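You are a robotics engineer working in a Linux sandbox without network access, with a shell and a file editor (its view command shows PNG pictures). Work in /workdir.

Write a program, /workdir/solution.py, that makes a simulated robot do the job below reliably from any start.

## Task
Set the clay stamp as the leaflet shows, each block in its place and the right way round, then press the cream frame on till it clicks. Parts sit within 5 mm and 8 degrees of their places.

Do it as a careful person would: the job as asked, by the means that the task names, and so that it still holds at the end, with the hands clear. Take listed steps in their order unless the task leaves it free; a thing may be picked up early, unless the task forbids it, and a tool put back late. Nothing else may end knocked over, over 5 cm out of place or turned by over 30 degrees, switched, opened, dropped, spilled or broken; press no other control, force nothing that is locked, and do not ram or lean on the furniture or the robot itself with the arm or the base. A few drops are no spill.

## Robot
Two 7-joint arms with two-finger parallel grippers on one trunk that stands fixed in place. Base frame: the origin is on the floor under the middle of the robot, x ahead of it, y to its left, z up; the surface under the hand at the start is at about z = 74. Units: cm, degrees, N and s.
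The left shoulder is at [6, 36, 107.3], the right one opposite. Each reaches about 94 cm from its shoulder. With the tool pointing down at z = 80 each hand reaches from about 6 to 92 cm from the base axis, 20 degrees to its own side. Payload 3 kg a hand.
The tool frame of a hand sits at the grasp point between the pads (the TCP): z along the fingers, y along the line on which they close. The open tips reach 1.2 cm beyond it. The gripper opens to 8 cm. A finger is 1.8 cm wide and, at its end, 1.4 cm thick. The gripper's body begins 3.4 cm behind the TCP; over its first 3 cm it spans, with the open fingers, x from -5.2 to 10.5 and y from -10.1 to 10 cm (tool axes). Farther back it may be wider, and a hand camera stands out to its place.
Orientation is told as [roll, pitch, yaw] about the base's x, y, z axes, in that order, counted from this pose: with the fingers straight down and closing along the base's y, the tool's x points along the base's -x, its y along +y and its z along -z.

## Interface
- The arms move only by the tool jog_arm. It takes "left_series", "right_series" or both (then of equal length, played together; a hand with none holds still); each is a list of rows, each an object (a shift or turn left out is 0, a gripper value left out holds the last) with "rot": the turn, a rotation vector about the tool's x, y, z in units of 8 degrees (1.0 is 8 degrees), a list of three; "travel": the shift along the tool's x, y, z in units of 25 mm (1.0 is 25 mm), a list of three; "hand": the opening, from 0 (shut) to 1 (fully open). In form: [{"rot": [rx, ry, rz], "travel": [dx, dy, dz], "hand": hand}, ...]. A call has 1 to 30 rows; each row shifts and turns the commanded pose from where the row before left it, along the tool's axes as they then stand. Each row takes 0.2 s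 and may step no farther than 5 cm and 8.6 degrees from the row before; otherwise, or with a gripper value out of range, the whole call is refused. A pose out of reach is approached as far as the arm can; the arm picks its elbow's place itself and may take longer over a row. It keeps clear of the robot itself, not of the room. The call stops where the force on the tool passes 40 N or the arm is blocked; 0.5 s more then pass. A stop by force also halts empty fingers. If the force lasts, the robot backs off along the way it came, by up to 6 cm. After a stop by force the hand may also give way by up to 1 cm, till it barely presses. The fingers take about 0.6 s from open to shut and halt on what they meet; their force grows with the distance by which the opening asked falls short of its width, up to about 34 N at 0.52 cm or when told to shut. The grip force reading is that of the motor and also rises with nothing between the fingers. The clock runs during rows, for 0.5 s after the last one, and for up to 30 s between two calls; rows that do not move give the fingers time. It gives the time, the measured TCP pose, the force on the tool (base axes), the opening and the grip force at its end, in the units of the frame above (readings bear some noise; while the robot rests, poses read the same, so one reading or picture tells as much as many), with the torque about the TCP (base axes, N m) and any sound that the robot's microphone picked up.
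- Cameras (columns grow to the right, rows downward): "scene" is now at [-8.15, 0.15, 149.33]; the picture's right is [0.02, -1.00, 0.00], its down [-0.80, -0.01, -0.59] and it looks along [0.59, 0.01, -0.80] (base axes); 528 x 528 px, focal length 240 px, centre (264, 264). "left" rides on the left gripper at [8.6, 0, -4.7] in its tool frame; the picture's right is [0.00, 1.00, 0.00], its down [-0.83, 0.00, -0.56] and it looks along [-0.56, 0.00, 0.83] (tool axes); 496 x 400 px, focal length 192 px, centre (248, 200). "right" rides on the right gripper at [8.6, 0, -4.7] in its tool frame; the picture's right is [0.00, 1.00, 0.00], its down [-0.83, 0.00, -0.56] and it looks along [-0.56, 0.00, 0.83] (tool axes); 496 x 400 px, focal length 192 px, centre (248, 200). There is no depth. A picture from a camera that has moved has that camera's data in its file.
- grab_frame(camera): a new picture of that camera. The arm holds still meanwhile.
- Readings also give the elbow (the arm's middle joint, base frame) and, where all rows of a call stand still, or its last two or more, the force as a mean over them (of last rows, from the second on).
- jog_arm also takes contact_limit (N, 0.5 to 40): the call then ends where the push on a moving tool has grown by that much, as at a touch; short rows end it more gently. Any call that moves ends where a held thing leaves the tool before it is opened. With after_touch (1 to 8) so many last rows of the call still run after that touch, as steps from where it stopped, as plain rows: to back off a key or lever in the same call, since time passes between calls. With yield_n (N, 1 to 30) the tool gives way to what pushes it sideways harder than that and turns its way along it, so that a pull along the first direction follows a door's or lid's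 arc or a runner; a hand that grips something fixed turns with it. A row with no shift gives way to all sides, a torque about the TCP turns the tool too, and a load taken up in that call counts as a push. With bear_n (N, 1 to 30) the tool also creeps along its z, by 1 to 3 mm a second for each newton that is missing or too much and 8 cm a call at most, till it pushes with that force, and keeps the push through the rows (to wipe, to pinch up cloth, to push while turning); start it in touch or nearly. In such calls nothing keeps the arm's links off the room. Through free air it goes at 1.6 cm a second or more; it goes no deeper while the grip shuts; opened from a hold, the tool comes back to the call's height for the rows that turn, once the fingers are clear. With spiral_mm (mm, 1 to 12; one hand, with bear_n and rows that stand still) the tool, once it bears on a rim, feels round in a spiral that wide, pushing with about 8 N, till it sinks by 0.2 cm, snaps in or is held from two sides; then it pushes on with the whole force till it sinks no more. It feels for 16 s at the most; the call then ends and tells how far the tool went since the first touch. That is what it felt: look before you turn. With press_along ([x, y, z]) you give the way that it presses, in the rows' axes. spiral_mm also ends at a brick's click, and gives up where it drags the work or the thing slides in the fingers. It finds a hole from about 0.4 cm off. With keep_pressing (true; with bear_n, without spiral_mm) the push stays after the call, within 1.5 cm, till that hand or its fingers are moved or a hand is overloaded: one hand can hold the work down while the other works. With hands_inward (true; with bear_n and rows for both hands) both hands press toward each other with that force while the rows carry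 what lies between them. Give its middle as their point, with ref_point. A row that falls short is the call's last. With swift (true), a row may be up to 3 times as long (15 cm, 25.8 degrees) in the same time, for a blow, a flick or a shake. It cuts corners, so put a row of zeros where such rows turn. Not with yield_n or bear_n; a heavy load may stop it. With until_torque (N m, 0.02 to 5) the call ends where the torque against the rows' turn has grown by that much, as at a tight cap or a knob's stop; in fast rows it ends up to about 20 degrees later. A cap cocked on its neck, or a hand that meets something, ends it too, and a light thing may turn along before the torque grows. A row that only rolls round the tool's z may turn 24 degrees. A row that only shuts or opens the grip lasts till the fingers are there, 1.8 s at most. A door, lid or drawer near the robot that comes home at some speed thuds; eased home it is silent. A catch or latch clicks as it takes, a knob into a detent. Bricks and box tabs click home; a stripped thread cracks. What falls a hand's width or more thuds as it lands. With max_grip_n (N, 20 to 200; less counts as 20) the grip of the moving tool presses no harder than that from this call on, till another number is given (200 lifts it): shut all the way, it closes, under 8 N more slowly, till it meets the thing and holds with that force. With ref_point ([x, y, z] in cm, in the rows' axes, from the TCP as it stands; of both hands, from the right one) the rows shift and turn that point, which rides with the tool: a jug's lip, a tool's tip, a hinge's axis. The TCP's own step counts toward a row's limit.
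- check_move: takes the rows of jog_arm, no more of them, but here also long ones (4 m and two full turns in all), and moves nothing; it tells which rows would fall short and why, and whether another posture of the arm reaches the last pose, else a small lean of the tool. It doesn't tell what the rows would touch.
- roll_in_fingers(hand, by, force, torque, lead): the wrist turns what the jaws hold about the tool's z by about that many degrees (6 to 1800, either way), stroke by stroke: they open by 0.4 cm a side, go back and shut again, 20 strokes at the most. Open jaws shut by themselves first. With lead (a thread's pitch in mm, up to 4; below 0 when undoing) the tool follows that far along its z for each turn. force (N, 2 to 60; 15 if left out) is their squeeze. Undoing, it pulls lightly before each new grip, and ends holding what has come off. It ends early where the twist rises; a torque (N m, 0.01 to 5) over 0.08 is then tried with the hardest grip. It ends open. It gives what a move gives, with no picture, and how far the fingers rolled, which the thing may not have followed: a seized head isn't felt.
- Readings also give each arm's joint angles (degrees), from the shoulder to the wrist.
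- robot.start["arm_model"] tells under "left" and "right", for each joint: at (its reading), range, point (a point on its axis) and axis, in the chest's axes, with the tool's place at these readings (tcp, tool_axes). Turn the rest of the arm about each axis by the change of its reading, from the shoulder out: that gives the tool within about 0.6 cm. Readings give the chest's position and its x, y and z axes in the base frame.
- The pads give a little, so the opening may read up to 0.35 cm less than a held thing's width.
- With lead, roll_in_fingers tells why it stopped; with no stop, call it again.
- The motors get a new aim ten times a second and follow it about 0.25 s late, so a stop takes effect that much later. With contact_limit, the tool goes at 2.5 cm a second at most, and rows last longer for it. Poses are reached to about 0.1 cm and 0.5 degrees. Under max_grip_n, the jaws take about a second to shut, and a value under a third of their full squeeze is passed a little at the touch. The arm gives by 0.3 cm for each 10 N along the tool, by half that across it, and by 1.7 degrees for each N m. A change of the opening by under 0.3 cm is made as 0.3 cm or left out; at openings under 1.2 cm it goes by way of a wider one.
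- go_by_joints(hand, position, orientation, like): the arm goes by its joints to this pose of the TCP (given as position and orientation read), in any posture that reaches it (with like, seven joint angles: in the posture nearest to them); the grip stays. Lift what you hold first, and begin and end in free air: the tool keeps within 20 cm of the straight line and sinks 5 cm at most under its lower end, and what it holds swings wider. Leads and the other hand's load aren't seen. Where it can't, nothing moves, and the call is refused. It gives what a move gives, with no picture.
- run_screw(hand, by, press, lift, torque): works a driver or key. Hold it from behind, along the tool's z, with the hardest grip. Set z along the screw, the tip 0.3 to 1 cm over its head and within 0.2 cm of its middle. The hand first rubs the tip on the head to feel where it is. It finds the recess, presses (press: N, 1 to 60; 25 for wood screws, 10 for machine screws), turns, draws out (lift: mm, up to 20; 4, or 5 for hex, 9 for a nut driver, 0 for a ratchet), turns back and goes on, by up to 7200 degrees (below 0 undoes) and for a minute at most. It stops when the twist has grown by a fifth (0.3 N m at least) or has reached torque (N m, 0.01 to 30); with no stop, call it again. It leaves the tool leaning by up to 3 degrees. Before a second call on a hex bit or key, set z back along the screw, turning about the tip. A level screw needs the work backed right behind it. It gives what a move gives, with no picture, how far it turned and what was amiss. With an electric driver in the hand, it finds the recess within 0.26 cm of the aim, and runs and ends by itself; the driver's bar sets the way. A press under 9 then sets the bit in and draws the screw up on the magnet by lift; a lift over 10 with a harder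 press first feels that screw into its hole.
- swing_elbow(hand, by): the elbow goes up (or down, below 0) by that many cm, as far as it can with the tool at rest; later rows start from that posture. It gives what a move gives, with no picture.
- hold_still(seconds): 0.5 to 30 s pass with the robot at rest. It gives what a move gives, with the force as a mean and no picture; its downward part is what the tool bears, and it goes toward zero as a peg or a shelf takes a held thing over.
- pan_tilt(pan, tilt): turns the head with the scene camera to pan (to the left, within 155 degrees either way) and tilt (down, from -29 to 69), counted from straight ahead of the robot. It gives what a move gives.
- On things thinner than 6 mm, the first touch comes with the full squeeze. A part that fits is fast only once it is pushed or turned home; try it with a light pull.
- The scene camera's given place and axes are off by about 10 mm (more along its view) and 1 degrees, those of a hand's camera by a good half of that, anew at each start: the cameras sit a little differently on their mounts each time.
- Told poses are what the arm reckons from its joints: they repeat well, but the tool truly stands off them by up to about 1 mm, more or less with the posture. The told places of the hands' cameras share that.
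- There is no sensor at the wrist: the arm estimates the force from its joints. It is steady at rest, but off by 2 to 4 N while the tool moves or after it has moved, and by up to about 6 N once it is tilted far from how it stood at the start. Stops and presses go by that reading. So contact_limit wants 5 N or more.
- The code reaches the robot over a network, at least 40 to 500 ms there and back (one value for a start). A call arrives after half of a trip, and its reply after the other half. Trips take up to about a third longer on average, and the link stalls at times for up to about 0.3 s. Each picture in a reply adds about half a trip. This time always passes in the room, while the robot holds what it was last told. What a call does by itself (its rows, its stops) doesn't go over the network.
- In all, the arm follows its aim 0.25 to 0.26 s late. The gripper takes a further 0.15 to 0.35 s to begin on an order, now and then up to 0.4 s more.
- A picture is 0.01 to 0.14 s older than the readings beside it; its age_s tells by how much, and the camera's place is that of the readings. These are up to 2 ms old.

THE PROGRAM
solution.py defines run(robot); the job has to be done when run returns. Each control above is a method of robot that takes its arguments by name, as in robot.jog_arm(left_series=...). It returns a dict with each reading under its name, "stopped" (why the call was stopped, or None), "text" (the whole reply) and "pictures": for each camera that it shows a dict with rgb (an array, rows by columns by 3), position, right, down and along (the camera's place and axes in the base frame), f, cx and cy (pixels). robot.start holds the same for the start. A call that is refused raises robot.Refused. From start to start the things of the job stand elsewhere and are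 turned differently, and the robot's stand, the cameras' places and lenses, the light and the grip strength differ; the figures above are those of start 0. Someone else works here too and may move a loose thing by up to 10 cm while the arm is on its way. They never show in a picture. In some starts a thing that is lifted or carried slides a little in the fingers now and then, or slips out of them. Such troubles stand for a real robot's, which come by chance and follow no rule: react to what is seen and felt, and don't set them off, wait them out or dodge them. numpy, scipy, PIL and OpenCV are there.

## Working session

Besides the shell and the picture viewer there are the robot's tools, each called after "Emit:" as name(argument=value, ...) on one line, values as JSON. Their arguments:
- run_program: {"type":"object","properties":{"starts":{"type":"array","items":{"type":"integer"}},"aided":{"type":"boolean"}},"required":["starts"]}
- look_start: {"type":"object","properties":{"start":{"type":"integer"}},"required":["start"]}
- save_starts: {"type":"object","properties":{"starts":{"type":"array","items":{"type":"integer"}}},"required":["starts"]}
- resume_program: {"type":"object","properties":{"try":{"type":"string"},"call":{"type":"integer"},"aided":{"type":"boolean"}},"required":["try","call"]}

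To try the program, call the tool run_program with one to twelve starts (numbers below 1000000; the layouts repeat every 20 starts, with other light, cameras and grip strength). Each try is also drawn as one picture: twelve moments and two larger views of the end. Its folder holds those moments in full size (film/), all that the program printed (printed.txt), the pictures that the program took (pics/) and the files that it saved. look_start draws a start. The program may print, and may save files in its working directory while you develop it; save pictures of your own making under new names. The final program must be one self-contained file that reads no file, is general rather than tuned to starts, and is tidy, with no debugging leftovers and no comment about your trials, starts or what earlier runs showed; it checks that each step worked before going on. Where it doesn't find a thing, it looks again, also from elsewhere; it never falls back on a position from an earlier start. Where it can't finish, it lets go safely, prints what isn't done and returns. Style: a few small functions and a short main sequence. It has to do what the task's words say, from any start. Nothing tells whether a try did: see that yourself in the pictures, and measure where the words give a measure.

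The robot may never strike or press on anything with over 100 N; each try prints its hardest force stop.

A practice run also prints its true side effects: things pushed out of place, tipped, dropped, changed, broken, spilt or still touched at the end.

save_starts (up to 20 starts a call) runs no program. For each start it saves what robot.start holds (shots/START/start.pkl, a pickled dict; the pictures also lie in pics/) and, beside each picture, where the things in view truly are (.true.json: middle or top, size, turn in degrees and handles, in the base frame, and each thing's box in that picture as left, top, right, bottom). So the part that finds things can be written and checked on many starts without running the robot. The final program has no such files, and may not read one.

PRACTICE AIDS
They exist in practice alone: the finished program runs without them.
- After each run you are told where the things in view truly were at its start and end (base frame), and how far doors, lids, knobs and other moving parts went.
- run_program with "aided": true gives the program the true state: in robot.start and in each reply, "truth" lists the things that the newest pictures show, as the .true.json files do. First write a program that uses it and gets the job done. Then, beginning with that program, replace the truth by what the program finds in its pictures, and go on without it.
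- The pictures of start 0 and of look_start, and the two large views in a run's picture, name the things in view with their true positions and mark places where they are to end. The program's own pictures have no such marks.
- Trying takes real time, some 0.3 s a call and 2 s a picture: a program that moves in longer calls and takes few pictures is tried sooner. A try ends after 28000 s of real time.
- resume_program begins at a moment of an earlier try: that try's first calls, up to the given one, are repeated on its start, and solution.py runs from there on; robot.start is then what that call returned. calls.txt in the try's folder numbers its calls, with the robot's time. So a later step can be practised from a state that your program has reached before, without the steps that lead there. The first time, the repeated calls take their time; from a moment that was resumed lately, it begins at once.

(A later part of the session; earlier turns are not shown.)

Emit:
run_program(starts=[410,431,452,473,494,515,536,557,578,599])

```text
start 410: the program ran to its end; ended at 2639 s after 1228 calls; force stops 0; side effects: none; picture: runs/034_start410/film.png
truly, at the start (base frame, cm): steel stamp bed middle [68.8, -6.6, 75.6], turned 101.0 degrees; star block middle [78.0, 10.3, 75.6], turned 123.0 degrees; letter block middle [55.9, -32.6, 75.6], turned 124.0 degrees; letter block middle [62.8, 21.3, 75.6], turned 119.0 degrees; letter block middle [75.1, -24.5, 75.6], turned -112.0 degrees; letter block middle [76.4, 20.5, 75.6], turned -64.0 degrees; letter block middle [60.0, -20.6, 75.6], turned -82.0 degrees; letter block middle [60.1, 2.0, 75.6], turned -105.0 degrees; letter block middle [81.8, -22.2, 75.6], turned -138.0 degrees; letter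 block middle [51.9, 21.6, 75.6], turned -45.0 degrees; star block middle [76.1, -33.5, 75.6], turned -54.0 degrees; keeper frame middle [80.4, -5.9, 75.8], turned 84.0 degrees; frame rest middle [83.0, -6.0, 74.6], turned -90.0 degrees
truly, at the end (base frame, cm): steel stamp bed middle [68.8, -6.6, 75.6], turned 101.0 degrees; star block middle [78.0, 10.3, 75.6], turned 123.0 degrees; letter block middle [67.6, -0.3, 76.8], turned 101.0 degrees; letter block middle [67.9, -2.0, 76.8], turned 101.0 degrees; letter block middle [68.2, -3.8, 76.8], turned 101.0 degrees; letter block middle [62.2, 39.9, 75.6], turned 38.0 degrees; letter block middle [51.3, -20.3, 75.6], turned -82.0 degrees; letter block middle [60.1, 2.0, 75.6], turned -105.0 degrees; letter block middle [81.8, -22.2, 75.6], turned -138.0 degrees; letter block middle [51.9, 21.6, 75.6], turned -45.0 degrees; star block middle [67.2, 1.4, 76.8], turned -79.0 degrees; keeper frame middle [80.4, -5.9, 75.8], turned 84.0 degrees
Looking afresh: the A block is not where it was
Looking afresh: the A block is not where it was
Looking afresh: found no grip to place the A with
Looking afresh: found no grip to place the A with
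Looking afresh: found no grip to place the A with
Looking afresh: the A block is not where it was
Looking afresh: found no grip to place the A with
Looking afresh: the A block is not where it was
Looking afresh: the A block is not where it was
Looking afresh: the A block is not where it was
Looking afresh: found no grip to place the A with
Looking afresh: found no grip to place the A with
Looking afresh: found no grip to place the A with
Looking afresh: the A block was not found
Looking afresh: the A block was not found
Not done: the A block in place 6, the star block in place 1, the O block in place 2, the V block in place 3, the I block in place 4, the T block in place 5, the frame pressed on till it clicks

start 431: the program ran to its end; ended at 547 s after 260 calls; force stops 0; side effects: none; picture: runs/034_start431/film.png
truly, at the start (base frame, cm): steel stamp bed middle [38.4, -11.9, 75.6], turned -114.0 degrees; star block middle [68.4, 12.6, 75.6], turned 4.0 degrees; letter block middle [67.6, -42.2, 75.6], turned 174.0 degrees; letter block middle [49.2, 20.3, 75.6], turned -164.0 degrees; letter block middle [54.4, -39.9, 75.6], turned -7.0 degrees; letter block middle [65.2, 18.3, 75.6], turned 6.0 degrees; letter block middle [55.8, -30.5, 75.6], turned 112.0 degrees; letter block middle [52.2, 14.8, 75.6], turned -56.0 degrees; letter block middle [53.5, -21.0, 75.6], turned -155.0 degrees; letter block middle [58.8, 32.9, 75.6], turned -6.0 degrees; star block middle [49.7, -26.6, 75.6], turned -112.0 degrees; keeper frame middle [62.9, -9.3, 75.3], turned 104.0 degrees; frame rest middle [59.2, -9.4, 74.6], turned -68.0 degrees; clay candle seat middle [69.7, 55.2, 76.1], turned -90.0 degrees; small clay petal middle [62.8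, 57.8, 77.5], turned -90.0 degrees; bud vase middle [94.5, 29.0, 80.0], turned -90.0 degrees
truly, at the end (base frame, cm): steel stamp bed middle [38.4, -11.9, 75.6], turned -114.0 degrees; star block middle [35.0, -19.4, 76.8], turned -114.0 degrees; letter block middle [35.8, -17.8, 76.8], turned -114.0 degrees; letter block middle [36.5, -16.2, 76.8], turned -114.0 degrees; letter block middle [37.2, -14.6, 76.8], turned -114.0 degrees; letter block middle [38.0, -12.9, 76.8], turned -114.0 degrees; letter block middle [38.7, -11.3, 76.8], turned -114.0 degrees; letter block middle [39.6, -9.4, 76.8], turned -114.0 degrees; letter block middle [40.3, -7.8, 76.8], turned -114.0 degrees; letter block middle [41.0, -6.1, 76.8], turned -114.0 degrees; star block middle [41.8, -4.5, 76.8], turned -114.0 degrees; keeper frame middle [38.4, -11.9, 76.7], turned 66.0 degrees; small clay petal middle [62.8, 57.8, 77.5], turned -90.0 degrees; small clay petal middle [62.8, 66.0, 77.5], turned -90.0 degrees; small petal drying board middle [66.4, 65.2, 75.0], turned -90.0 degrees
Looking afresh: stopped in row 7 (right hand): the held thing left the tool; the commanded pose is now the measured one

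start 452: the program ran to its end; ended at 530 s after 241 calls; force stops 0; side effects: none; picture: runs/034_start452/film.png
truly, at the start (base frame, cm): steel stamp bed middle [61.4, -10.2, 75.6], turned 12.0 degrees; star block middle [81.4, 12.8, 75.6], turned -80.0 degrees; letter block middle [58.3, -37.2, 75.6], turned -127.0 degrees; letter block middle [55.3, 9.5, 75.6], turned 49.0 degrees; letter block middle [71.8, -25.1, 75.6], turned 63.0 degrees; letter block middle [74.8, 11.9, 75.6], turned -65.0 degrees; letter block middle [65.8, -20.2, 75.6], turned -76.0 degrees; letter block middle [69.1, 3.7, 75.6], turned -21.0 degrees; letter block middle [72.8, -30.9, 75.6], turned -44.0 degrees; letter block middle [66.9, 18.8, 75.6], turned -41.0 degrees; star block middle [64.3, -35.8, 75.6], turned -140.0 degrees; keeper frame middle [82.6, -6.7, 75.8], turned -91.0 degrees; frame rest middle [82.6, -6.7, 74.6], turned -91.0 degrees
truly, at the end (base frame, cm): steel stamp bed middle [61.4, -10.2, 75.6], turned 12.0 degrees; star block middle [69.3, -8.5, 76.8], turned -168.0 degrees; letter block middle [67.6, -8.9, 76.8], turned 12.0 degrees; letter block middle [65.9, -9.2, 76.8], turned 12.0 degrees; letter block middle [64.2, -9.6, 76.8], turned 12.0 degrees; letter block middle [62.4, -10.0, 76.8], turned 12.0 degrees; letter block middle [60.4, -10.4, 76.8], turned 12.0 degrees; letter block middle [58.6, -10.8, 76.8], turned 12.0 degrees; letter block middle [56.9, -11.1, 76.8], turned 12.0 degrees; letter block middle [55.2, -11.5, 76.8], turned 12.0 degrees; star block middle [53.4, -11.8, 76.8], turned -168.0 degrees; keeper frame middle [61.4, -10.2, 76.7], turned 12.0 degrees
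Looking afresh: the star block is not where it was

start 473: the program ran to its end; ended at 485 s after 261 calls; force stops 0; side effects: none; picture: runs/034_start473/film.png
truly, at the start (base frame, cm): steel stamp bed middle [51.5, 1.7, 75.6], turned 101.0 degrees; star block middle [64.4, 18.0, 75.6], turned -28.0 degrees; letter block middle [45.8, -34.9, 75.6], turned -23.0 degrees; letter block middle [43.4, 14.2, 75.6], turned 8.0 degrees; letter block middle [63.2, -30.7, 75.6], turned 40.0 degrees; letter block middle [60.3, 31.5, 75.6], turned -97.0 degrees; letter block middle [42.4, -7.8, 75.6], turned -55.0 degrees; letter block middle [61.1, 25.1, 75.6], turned 151.0 degrees; letter block middle [53.8, -28.9, 75.6], turned 15.0 degrees; letter block middle [43.9, 35.3, 75.6], turned -140.0 degrees; star block middle [48.1, -28.2, 75.6], turned -90.0 degrees; keeper frame middle [66.5, 1.7, 75.8], turned -111.0 degrees; frame rest middle [66.5, 1.7, 74.6], turned -111.0 degrees; stamp leaflet middle [89.6, -11.7, 87.3], turned -80.0 degrees; small clay petal middle [62.8, 67.8, 77.5], turned -90.0 degrees; clay candle seat middle [69.7, 65.2, 76.1], turned -90.0 degrees
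truly, at the end (base frame, cm): steel stamp bed middle [51.5, 1.7, 75.6], turned 101.0 degrees; star block middle [50.0, 9.7, 76.8], turned -79.0 degrees; letter block middle [50.4, 8.0, 76.8], turned 101.0 degrees; letter block middle [50.7, 6.3, 76.8], turned 101.0 degrees; letter block middle [51.0, 4.5, 76.8], turned 101.0 degrees; letter block middle [51.4, 2.8, 76.8], turned 101.0 degrees; letter block middle [51.7, 1.0, 76.8], turned 101.0 degrees; letter block middle [52.1, -1.1, 76.8], turned 101.0 degrees; letter block middle [52.5, -2.8, 76.8], turned 101.0 degrees; letter block middle [52.8, -4.6, 76.8], turned 101.0 degrees; star block middle [53.1, -6.3, 76.8], turned -79.0 degrees; keeper frame middle [51.5, 1.7, 76.7], turned -79.0 degrees; spacer tube middle [51.5, -80.8, 81.5], turned -90.0 degrees
Looking afresh: stopped in row 4 (left hand): the held thing left the tool; the commanded pose is now the measured one
Looking afresh: stopped in row 21 (right hand): the held thing left the tool; the commanded pose is now the measured one

start 494: the program ran to its end; ended at 337 s after 198 calls; force stops 0; side effects: none; picture: runs/034_start494/film.png
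truly, at the start (base frame, cm): steel stamp bed middle [50.7, -4.7, 75.6], turned 128.0 degrees; star block middle [56.4, 16.7, 75.6], turned 159.0 degrees; letter block middle [64.5, -42.5, 75.6], turned -129.0 degrees; letter block middle [60.0, 10.7, 75.6], turned -3.0 degrees; letter block middle [61.2, -32.8, 75.6], turned -171.0 degrees; letter block middle [60.5, 23.9, 75.6], turned 68.0 degrees; letter block middle [51.4, -24.0, 75.6], turned 4.0 degrees; letter block middle [46.7, 10.4, 75.6], turned -35.0 degrees; letter block middle [69.4, -24.2, 75.6], turned -157.0 degrees; letter block middle [48.4, 33.5, 75.6], turned 50.0 degrees; star block middle [60.9, -27.6, 75.6], turned -120.0 degrees; keeper frame middle [68.9, -2.9, 75.8], turned -102.0 degrees; frame rest middle [68.9, -2.9, 74.6], turned -102.0 degrees; stamp leaflet middle [88.0, -9.8, 87.3], turned -92.0 degrees
truly, at the end (base frame, cm): steel stamp bed middle [50.7, -4.7, 75.6], turned 128.0 degrees; star block middle [45.8, 1.6, 76.8], turned 129.0 degrees; letter block middle [46.8, 0.2, 76.8], turned 129.0 degrees; letter block middle [47.9, -1.1, 76.8], turned 129.0 degrees; letter block middle [49.0, -2.5, 76.8], turned 128.0 degrees; letter block middle [50.1, -3.9, 76.8], turned 128.0 degrees; letter block middle [51.3, -5.3, 76.8], turned 129.0 degrees; letter block middle [52.5, -6.9, 76.8], turned -51.0 degrees; letter block middle [53.6, -8.3, 76.8], turned 129.0 degrees; letter block middle [54.7, -9.7, 76.8], turned -51.0 degrees; star block middle [55.8, -11.1, 76.8], turned -51.0 degrees; keeper frame middle [50.7, -4.7, 76.7], turned -52.0 degrees; small clay petal middle [62.8, 62.8, 77.5], turned -90.0 degrees

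start 515: the program ran to its end; ended at 348 s after 186 calls; force stops 0; side effects: none; picture: runs/034_start515/film.png
truly, at the start (base frame, cm): steel stamp bed middle [45.5, 0.6, 75.6], turned 15.0 degrees; star block middle [68.4, 22.3, 75.6], turned -61.0 degrees; letter block middle [54.7, -18.3, 75.6], turned 107.0 degrees; letter block middle [72.1, 11.9, 75.6], turned -14.0 degrees; letter block middle [66.5, -31.8, 75.6], turned -96.0 degrees; letter block middle [75.8, 22.2, 75.6], turned -2.0 degrees; letter block middle [60.6, -8.4, 75.6], turned -129.0 degrees; letter block middle [61.9, 15.7, 75.6], turned 27.0 degrees; letter block middle [60.8, -22.6, 75.6], turned -7.0 degrees; letter block middle [49.6, 27.1, 75.6], turned 32.0 degrees; star block middle [61.0, -27.6, 75.6], turned -132.0 degrees; keeper frame middle [70.3, -3.1, 75.8], turned 101.0 degrees; frame rest middle [73.0, -1.0, 74.6], turned -90.0 degrees; stamp leaflet middle [89.8, -3.3, 87.3], turned -88.0 degrees
truly, at the end (base frame, cm): steel stamp bed middle [45.5, 0.6, 75.6], turned 15.0 degrees; star block middle [53.3, 2.7, 76.8], turned -165.0 degrees; letter block middle [51.6, 2.3, 76.8], turned 15.0 degrees; letter block middle [49.9, 1.8, 76.8], turned 15.0 degrees; letter block middle [48.2, 1.4, 76.8], turned 15.0 degrees; letter block middle [46.5, 0.9, 76.8], turned 15.0 degrees; letter block middle [44.8, 0.5, 76.8], turned 15.0 degrees; letter block middle [42.7, -0.1, 76.8], turned 15.0 degrees; letter block middle [41.0, -0.6, 76.8], turned 15.0 degrees; letter block middle [39.3, -1.0, 76.8], turned 15.0 degrees; star block middle [37.6, -1.5, 76.8], turned 15.0 degrees; keeper frame middle [45.5, 0.6, 76.7], turned -165.0 degrees

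start 536: the program ran to its end; ended at 385 s after 195 calls; force stops 0; side effects: none; picture: runs/034_start536/film.png
truly, at the start (base frame, cm): steel stamp bed middle [55.8, -4.8, 75.6], turned 161.0 degrees; star block middle [68.1, 15.5, 75.6], turned -154.0 degrees; letter block middle [42.1, -35.4, 75.6], turned 163.0 degrees; letter block middle [66.6, 5.4, 75.6], turned 60.0 degrees; letter block middle [81.1, -30.3, 75.6], turned 143.0 degrees; letter block middle [62.7, 19.7, 75.6], turned 65.0 degrees; letter block middle [59.2, -20.1, 75.6], turned -117.0 degrees; letter block middle [61.6, 9.4, 75.6], turned 23.0 degrees; letter block middle [75.4, -28.5, 75.6], turned 141.0 degrees; letter block middle [56.5, 24.2, 75.6], turned 21.0 degrees; star block middle [47.6, -22.3, 75.6], turned -78.0 degrees; keeper frame middle [73.0, -6.0, 75.8], turned -90.0 degrees; frame rest middle [73.0, -6.0, 74.6], turned -90.0 degrees
truly, at the end (base frame, cm): steel stamp bed middle [55.8, -4.8, 75.6], turned 161.0 degrees; star block middle [48.3, -2.2, 76.8], turned 162.0 degrees; letter block middle [49.9, -2.8, 76.8], turned 162.0 degrees; letter block middle [51.6, -3.3, 76.8], turned 162.0 degrees; letter block middle [53.3, -3.9, 76.8], turned 162.0 degrees; letter block middle [54.9, -4.5, 76.8], turned 162.0 degrees; letter block middle [56.9, -5.1, 76.8], turned 162.0 degrees; letter block middle [58.6, -5.7, 76.8], turned -18.0 degrees; letter block middle [60.2, -6.2, 76.8], turned 162.0 degrees; letter block middle [61.9, -6.8, 76.8], turned -18.0 degrees; star block middle [63.6, -7.4, 76.8], turned -18.0 degrees; keeper frame middle [55.8, -4.8, 76.7], turned 161.0 degrees

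start 557: the program ran to its end; ended at 388 s after 185 calls; force stops 0; side effects: none; picture: runs/034_start557/film.png
truly, at the start (base frame, cm): steel stamp bed middle [47.8, 7.8, 75.6], turned -60.0 degrees; star block middle [70.6, 19.7, 75.6], turned -79.0 degrees; letter block middle [41.8, -17.6, 75.6], turned 92.0 degrees; letter block middle [51.9, 29.1, 75.6], turned -39.0 degrees; letter block middle [72.8, -16.0, 75.6], turned -51.0 degrees; letter block middle [64.0, 34.2, 75.6], turned 104.0 degrees; letter block middle [55.5, -7.8, 75.6], turned -55.0 degrees; letter block middle [60.3, 24.4, 75.6], turned 159.0 degrees; letter block middle [55.3, -15.1, 75.6], turned 175.0 degrees; letter block middle [38.8, 32.2, 75.6], turned -60.0 degrees; star block middle [44.9, -21.7, 75.6], turned -173.0 degrees; keeper frame middle [64.9, 3.9, 75.6], turned -77.0 degrees; frame rest middle [67.9, 7.3, 74.6], turned -73.0 degrees; stamp leaflet middle [90.9, 7.2, 87.3], turned -84.0 degrees
truly, at the end (base frame, cm): steel stamp bed middle [47.8, 7.8, 75.6], turned -60.0 degrees; star block middle [51.9, 0.9, 76.8], turned -60.0 degrees; letter block middle [51.0, 2.4, 76.8], turned -60.0 degrees; letter block middle [50.1, 3.9, 76.8], turned -60.0 degrees; letter block middle [49.2, 5.4, 76.8], turned -60.0 degrees; letter block middle [48.3, 7.0, 76.8], turned -60.0 degrees; letter block middle [47.4, 8.6, 76.8], turned -60.0 degrees; letter block middle [46.4, 10.2, 76.8], turned 120.0 degrees; star block middle [43.7, 14.8, 76.8], turned -60.0 degrees; keeper frame middle [47.8, 7.8, 76.7], turned -60.0 degrees; spacer tube middle [51.5, -75.8, 81.5], turned -90.0 degrees; spacer tube middle [61.5, -75.8, 81.5], turned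 -90.0 degrees

start 578: the program ran to its end; ended at 375 s after 184 calls; force stops 0; side effects: none; picture: runs/034_start578/film.png
truly, at the start (base frame, cm): steel stamp bed middle [57.4, -16.5, 75.6], turned 174.0 degrees; star block middle [71.1, 13.5, 75.6], turned 6.0 degrees; letter block middle [52.2, -34.0, 75.6], turned -73.0 degrees; letter block middle [64.0, 12.5, 75.6], turned -135.0 degrees; letter block middle [76.6, -39.3, 75.6], turned -90.0 degrees; letter block middle [59.4, 7.2, 75.6], turned 118.0 degrees; letter block middle [62.5, -27.0, 75.6], turned -65.0 degrees; letter block middle [57.0, -0.7, 75.6], turned -76.0 degrees; letter block middle [67.7, -29.6, 75.6], turned -87.0 degrees; letter block middle [63.1, 25.2, 75.6], turned -127.0 degrees; star block middle [48.7, -28.4, 75.6], turned -20.0 degrees; keeper frame middle [76.5, -4.8, 75.8], turned -82.0 degrees; frame rest middle [76.5, -4.8, 74.6], turned -82.0 degrees; stamp leaflet middle [95.1, -9.0, 87.3], turned -84.0 degrees
truly, at the end (base frame, cm): steel stamp bed middle [57.4, -16.5, 75.6], turned 174.0 degrees; star block middle [49.3, -15.6, 76.8], turned -7.0 degrees; letter block middle [51.1, -15.7, 76.8], turned 173.0 degrees; letter block middle [52.8, -16.0, 76.8], turned 173.0 degrees; letter block middle [54.6, -16.1, 76.8], turned 173.0 degrees; letter block middle [56.3, -16.3, 76.8], turned 173.0 degrees; letter block middle [58.2, -16.6, 76.8], turned 172.0 degrees; letter block middle [60.2, -16.8, 76.8], turned -6.0 degrees; letter block middle [62.0, -17.0, 76.8], turned 174.0 degrees; letter block middle [63.7, -17.2, 76.8], turned 174.0 degrees; star block middle [65.5, -17.4, 76.8], turned -6.0 degrees; keeper frame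 middle [57.4, -16.5, 76.7], turned -7.0 degrees

start 599: the program ran to its end; ended at 498 s after 271 calls; force stops 0; side effects: none; picture: runs/034_start599/film.png
truly, at the start (base frame, cm): steel stamp bed middle [43.5, -5.0, 75.6], turned -175.0 degrees; star block middle [74.6, 12.9, 75.6], turned -86.0 degrees; letter block middle [55.9, -38.8, 75.6], turned -122.0 degrees; letter block middle [55.8, 18.5, 75.6], turned 115.0 degrees; letter block middle [61.2, -29.2, 75.6], turned -79.0 degrees; letter block middle [67.9, 26.6, 75.6], turned 88.0 degrees; letter block middle [50.8, -15.3, 75.6], turned -77.0 degrees; letter block middle [59.9, 4.2, 75.6], turned -74.0 degrees; letter block middle [67.6, -34.3, 75.6], turned 168.0 degrees; letter block middle [46.5, 11.6, 75.6], turned -157.0 degrees; star block middle [60.7, -19.7, 75.6], turned -114.0 degrees; keeper frame middle [70.2, -6.0, 75.8], turned 82.0 degrees; frame rest middle [68.0, -6.0, 74.6], turned -90.0 degrees
truly, at the end (base frame, cm): steel stamp bed middle [43.5, -5.0, 75.6], turned -175.0 degrees; star block middle [51.7, -4.3, 76.8], turned 5.0 degrees; letter block middle [37.2, -5.5, 76.8], turned -175.0 degrees; letter block middle [39.0, -5.3, 76.8], turned -175.0 degrees; letter block middle [40.8, -5.2, 76.8], turned -175.0 degrees; letter block middle [42.5, -5.1, 76.8], turned -175.0 degrees; letter block middle [44.6, -4.9, 76.8], turned -175.0 degrees; letter block middle [46.4, -4.7, 76.8], turned 5.0 degrees; letter block middle [48.2, -4.6, 76.8], turned -175.0 degrees; letter block middle [49.9, -4.5, 76.8], turned -175.0 degrees; star block middle [35.5, -5.6, 76.8], turned -175.0 degrees; keeper frame middle [43.5, -5.0, 76.7], turned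 -175.0 degrees; small clay petal middle [62.8, 62.8, 77.5], turned -90.0 degrees
Looking afresh: the star left the fingers
Looking afresh: stopped in row 4 (right hand): the held thing left the tool; the commanded pose is now the measured one
```

```bash
cd /workdir && grep "row \|press" runs/034_start557/log.txt | tail -11 | tr '\n' ';'; echo; grep -v "move\|look\|locate\|row \|refit\|leaflet\|frame\|straighten" runs/034_start410/log.txt | awk -F'[][]' '$2>84 && $2<215' | sed 's/  */ /g' | cut -c1-165
```

```text
[168] row V 0.89 0.43 -0.05 True;[168] row I 0.91 0.91 0.00 True;[168] row T 0.93 0.56 -0.05 True;[168] row A 0.91 0.34 0.00 True;[168] row E 0.84 0.49 -0.05 True;[168] row R 0.88 0.56 -0.05 True;[168] row C 0.89 0.61 -0.05 True;[168] row star 0.91 0.92 -0.05 True;[172] move left [ 63.93   7.58  76.62  15.61  -9.31 -80.08] err [ 0.12 -0.08 -0.04  0.15 -0.05  0.21] F [1.2, 0.3, 0.1] 6.98 [14.0, 42.1, 8.5, 113.3, -38.2, 8.6, -22.6] stopped in row 9 (left hand): the force on the tool changed by as much as was asked; the commanded pose now lies on the row's line, as far along as the tool got None;[179] move left [ 45.82  11.35  74.44  -0.08 -12.01 -59.63] err [-0.76 -0.16 -3.1   0.08 -0.49  0.27] F [4.0, -2.8, -3.3] 4.97 [7.9, 25.6, 16.8, 146.6, -21.6, -1.2, -15.8] stopped in row 15 (left hand): the force on the tool changed by as much as was asked; the commanded pose now lies on the row's line, as far along as the tool got snap;[179] press True 77.63;
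[88] sight A 0.03@[76.8 20.2 74.9] up 0.0 112 0.03@[76.8 20.2 74.9] up 0.0 112
[88] AWKWARD the A block does not stand where it was
[90] blots A 0.59@[76.6 20.7] 0.59@[76.6 20.7]
[92] blots A 0.75@[76.5 20.7] 0.74@[76.4 20.7]
[92] plan rough A left [0. 0. 1.55 0. 0. 0. ] [ 25.37 -12.46] [ 70. 40. 74. 0. 0. -99.89]
[96] fingers 2.90 39.30 [1.7, -0.1, 0.2] None None
[100] fingers 3.89 0.10 [1.0, 0.8, 0.7] None None
[101] plan A left [ -0.2 0. 2.3 0. 0. 180. ] direct
[103] sight A 0.20@[70. 40.3 74. ] up 1.0 -98 0.09@[71.4 40. 75.6] up -0.1 79
[103] AWKWARD the A block does not stand where it was
[105] blots A 0.70@[70.1 40. ] 0.67@[70.1 40. ]
[107] blots A 0.66@[70.1 40. ] 0.63@[70.1 40. ]
[107] plan rough A left [ 0. 0. 1.55 0. 0. 180. ] [45.51 -9.83] [70. 40. 74. 0. 0. 80.11]
[111] fingers 2.90 39.10 [2.9, 0.0, 1.4] None None
[115] fingers 3.92 0.10 [1.9, 0.2, 0.9] None None
[116] plan A left [ -0.2 0. 2.3 0. 0. 180. ] direct
[118] sight A 0.01@[70. 40. 74.] up 1.0 79 0.00@[70.3 39.5 74.9] up 0.0 95
[118] AWKWARD the A block does not stand where it was
[120] blots A 0.61@[70. 40.] 0.60@[70. 40.]
[122] blots A
[122] TROUBLE the A block is not where it was
[142] blocks A [70.68 40.8 74. 64.93] star [ 78.59 10.57 74. 125.5 ] O [ 52. 22.11 74. 139.25] V [ 82.29 -22.17 74. -139.52] I [60.69 2.39 74. 87.12] T [ 51.37 -20.3
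[142] plan A left [ -0.2 0. 2.3 0. 0. 180. ] direct
[145] sight A 0.00@[70.9 41.4 74. ] up 1.0 97 0.00@[69.6 39.6 74.9] up 0.0 82
[145] AWKWARD the A block does not stand where it was
[147] blots A 0.39@[70. 39.9]
[149] blots A 0.45@[70. 40.]
[149] plan rough A left [0. 0. 1.55 0. 0. 0. ] [45.55 -9.92] [70. 40. 74. 0. 0. 19.93]
[153] fingers 3.19 38.40 [2.2, 0.0, 1.4] None None
[157] fingers 4.18 0.20 [2.3, 0.3, 1.5] None None
[158] plan A left [ -0.2 0. 2.3 0. 0. 180. ] direct
[160] sight A 0.01@[69.6 39.9 74. ] up 1.0 33 0.01@[70.4 40.4 74.9] up 0.0 -143
[160] AWKWARD the A block does not stand where it was
[162] blots A
[162] TROUBLE the A block is not where it was
[183] blocks A [70.53 40.55 74. 49.71] star [ 78.29 10.56 74. 129.41] O [ 52.12 22.15 74. 140.53] V [ 82.32 -22.13 74. -138.12] I [60.31 2.15 74. 73.86] T [ 51.4 -20
[183] plan A left [ -0.2 0. 2.3 0. 0. 180. ] direct
[188] sight A 0.00@[70.9 40.9 74. ] up 1.0 -149 0.00@[69.8 39.3 74.9] up 0.0 41
[188] AWKWARD the A block does not stand where it was
[190] blots A 0.42@[69.9 39.9]
[192] blots A 0.55@[69.4 40.6] 0.64@[69.9 39.9]
[192] plan rough A left [0. 0. 1.55 0. 0. 0. ] [45.46 -9.85] [ 70. 36. 74. 0. 0. -85.29]
[196] fingers 3.19 39.20 [0.4, 0.1, 1.4] None None
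[200] fingers 4.21 0.00 [0.1, 0.0, 3.4] None None
[201] plan A left [ -0.2 0. 2.3 0. 0. 180. ] direct
[203] sight A 0.17@[70. 36.1 74. ] up 1.0 -87 0.09@[69.7 36.6 74.9] up 0.0 -73
[203] AWKWARD the A block does not stand where it was
[208] blots A 0.76@[70.1 36. ] 0.74@[70. 36.]
[210] blots A 0.79@[70. 36.1] 0.78@[70. 36.1]
[210] plan rough A left [0. 0. 1.55 0. 0. 0. ] [41.66 -9.24] [ 70. 40. 74. 0. 0. -129.9]
[214] fingers 2.90 39.60 [2.2, -1.5, 1.2] None None
```

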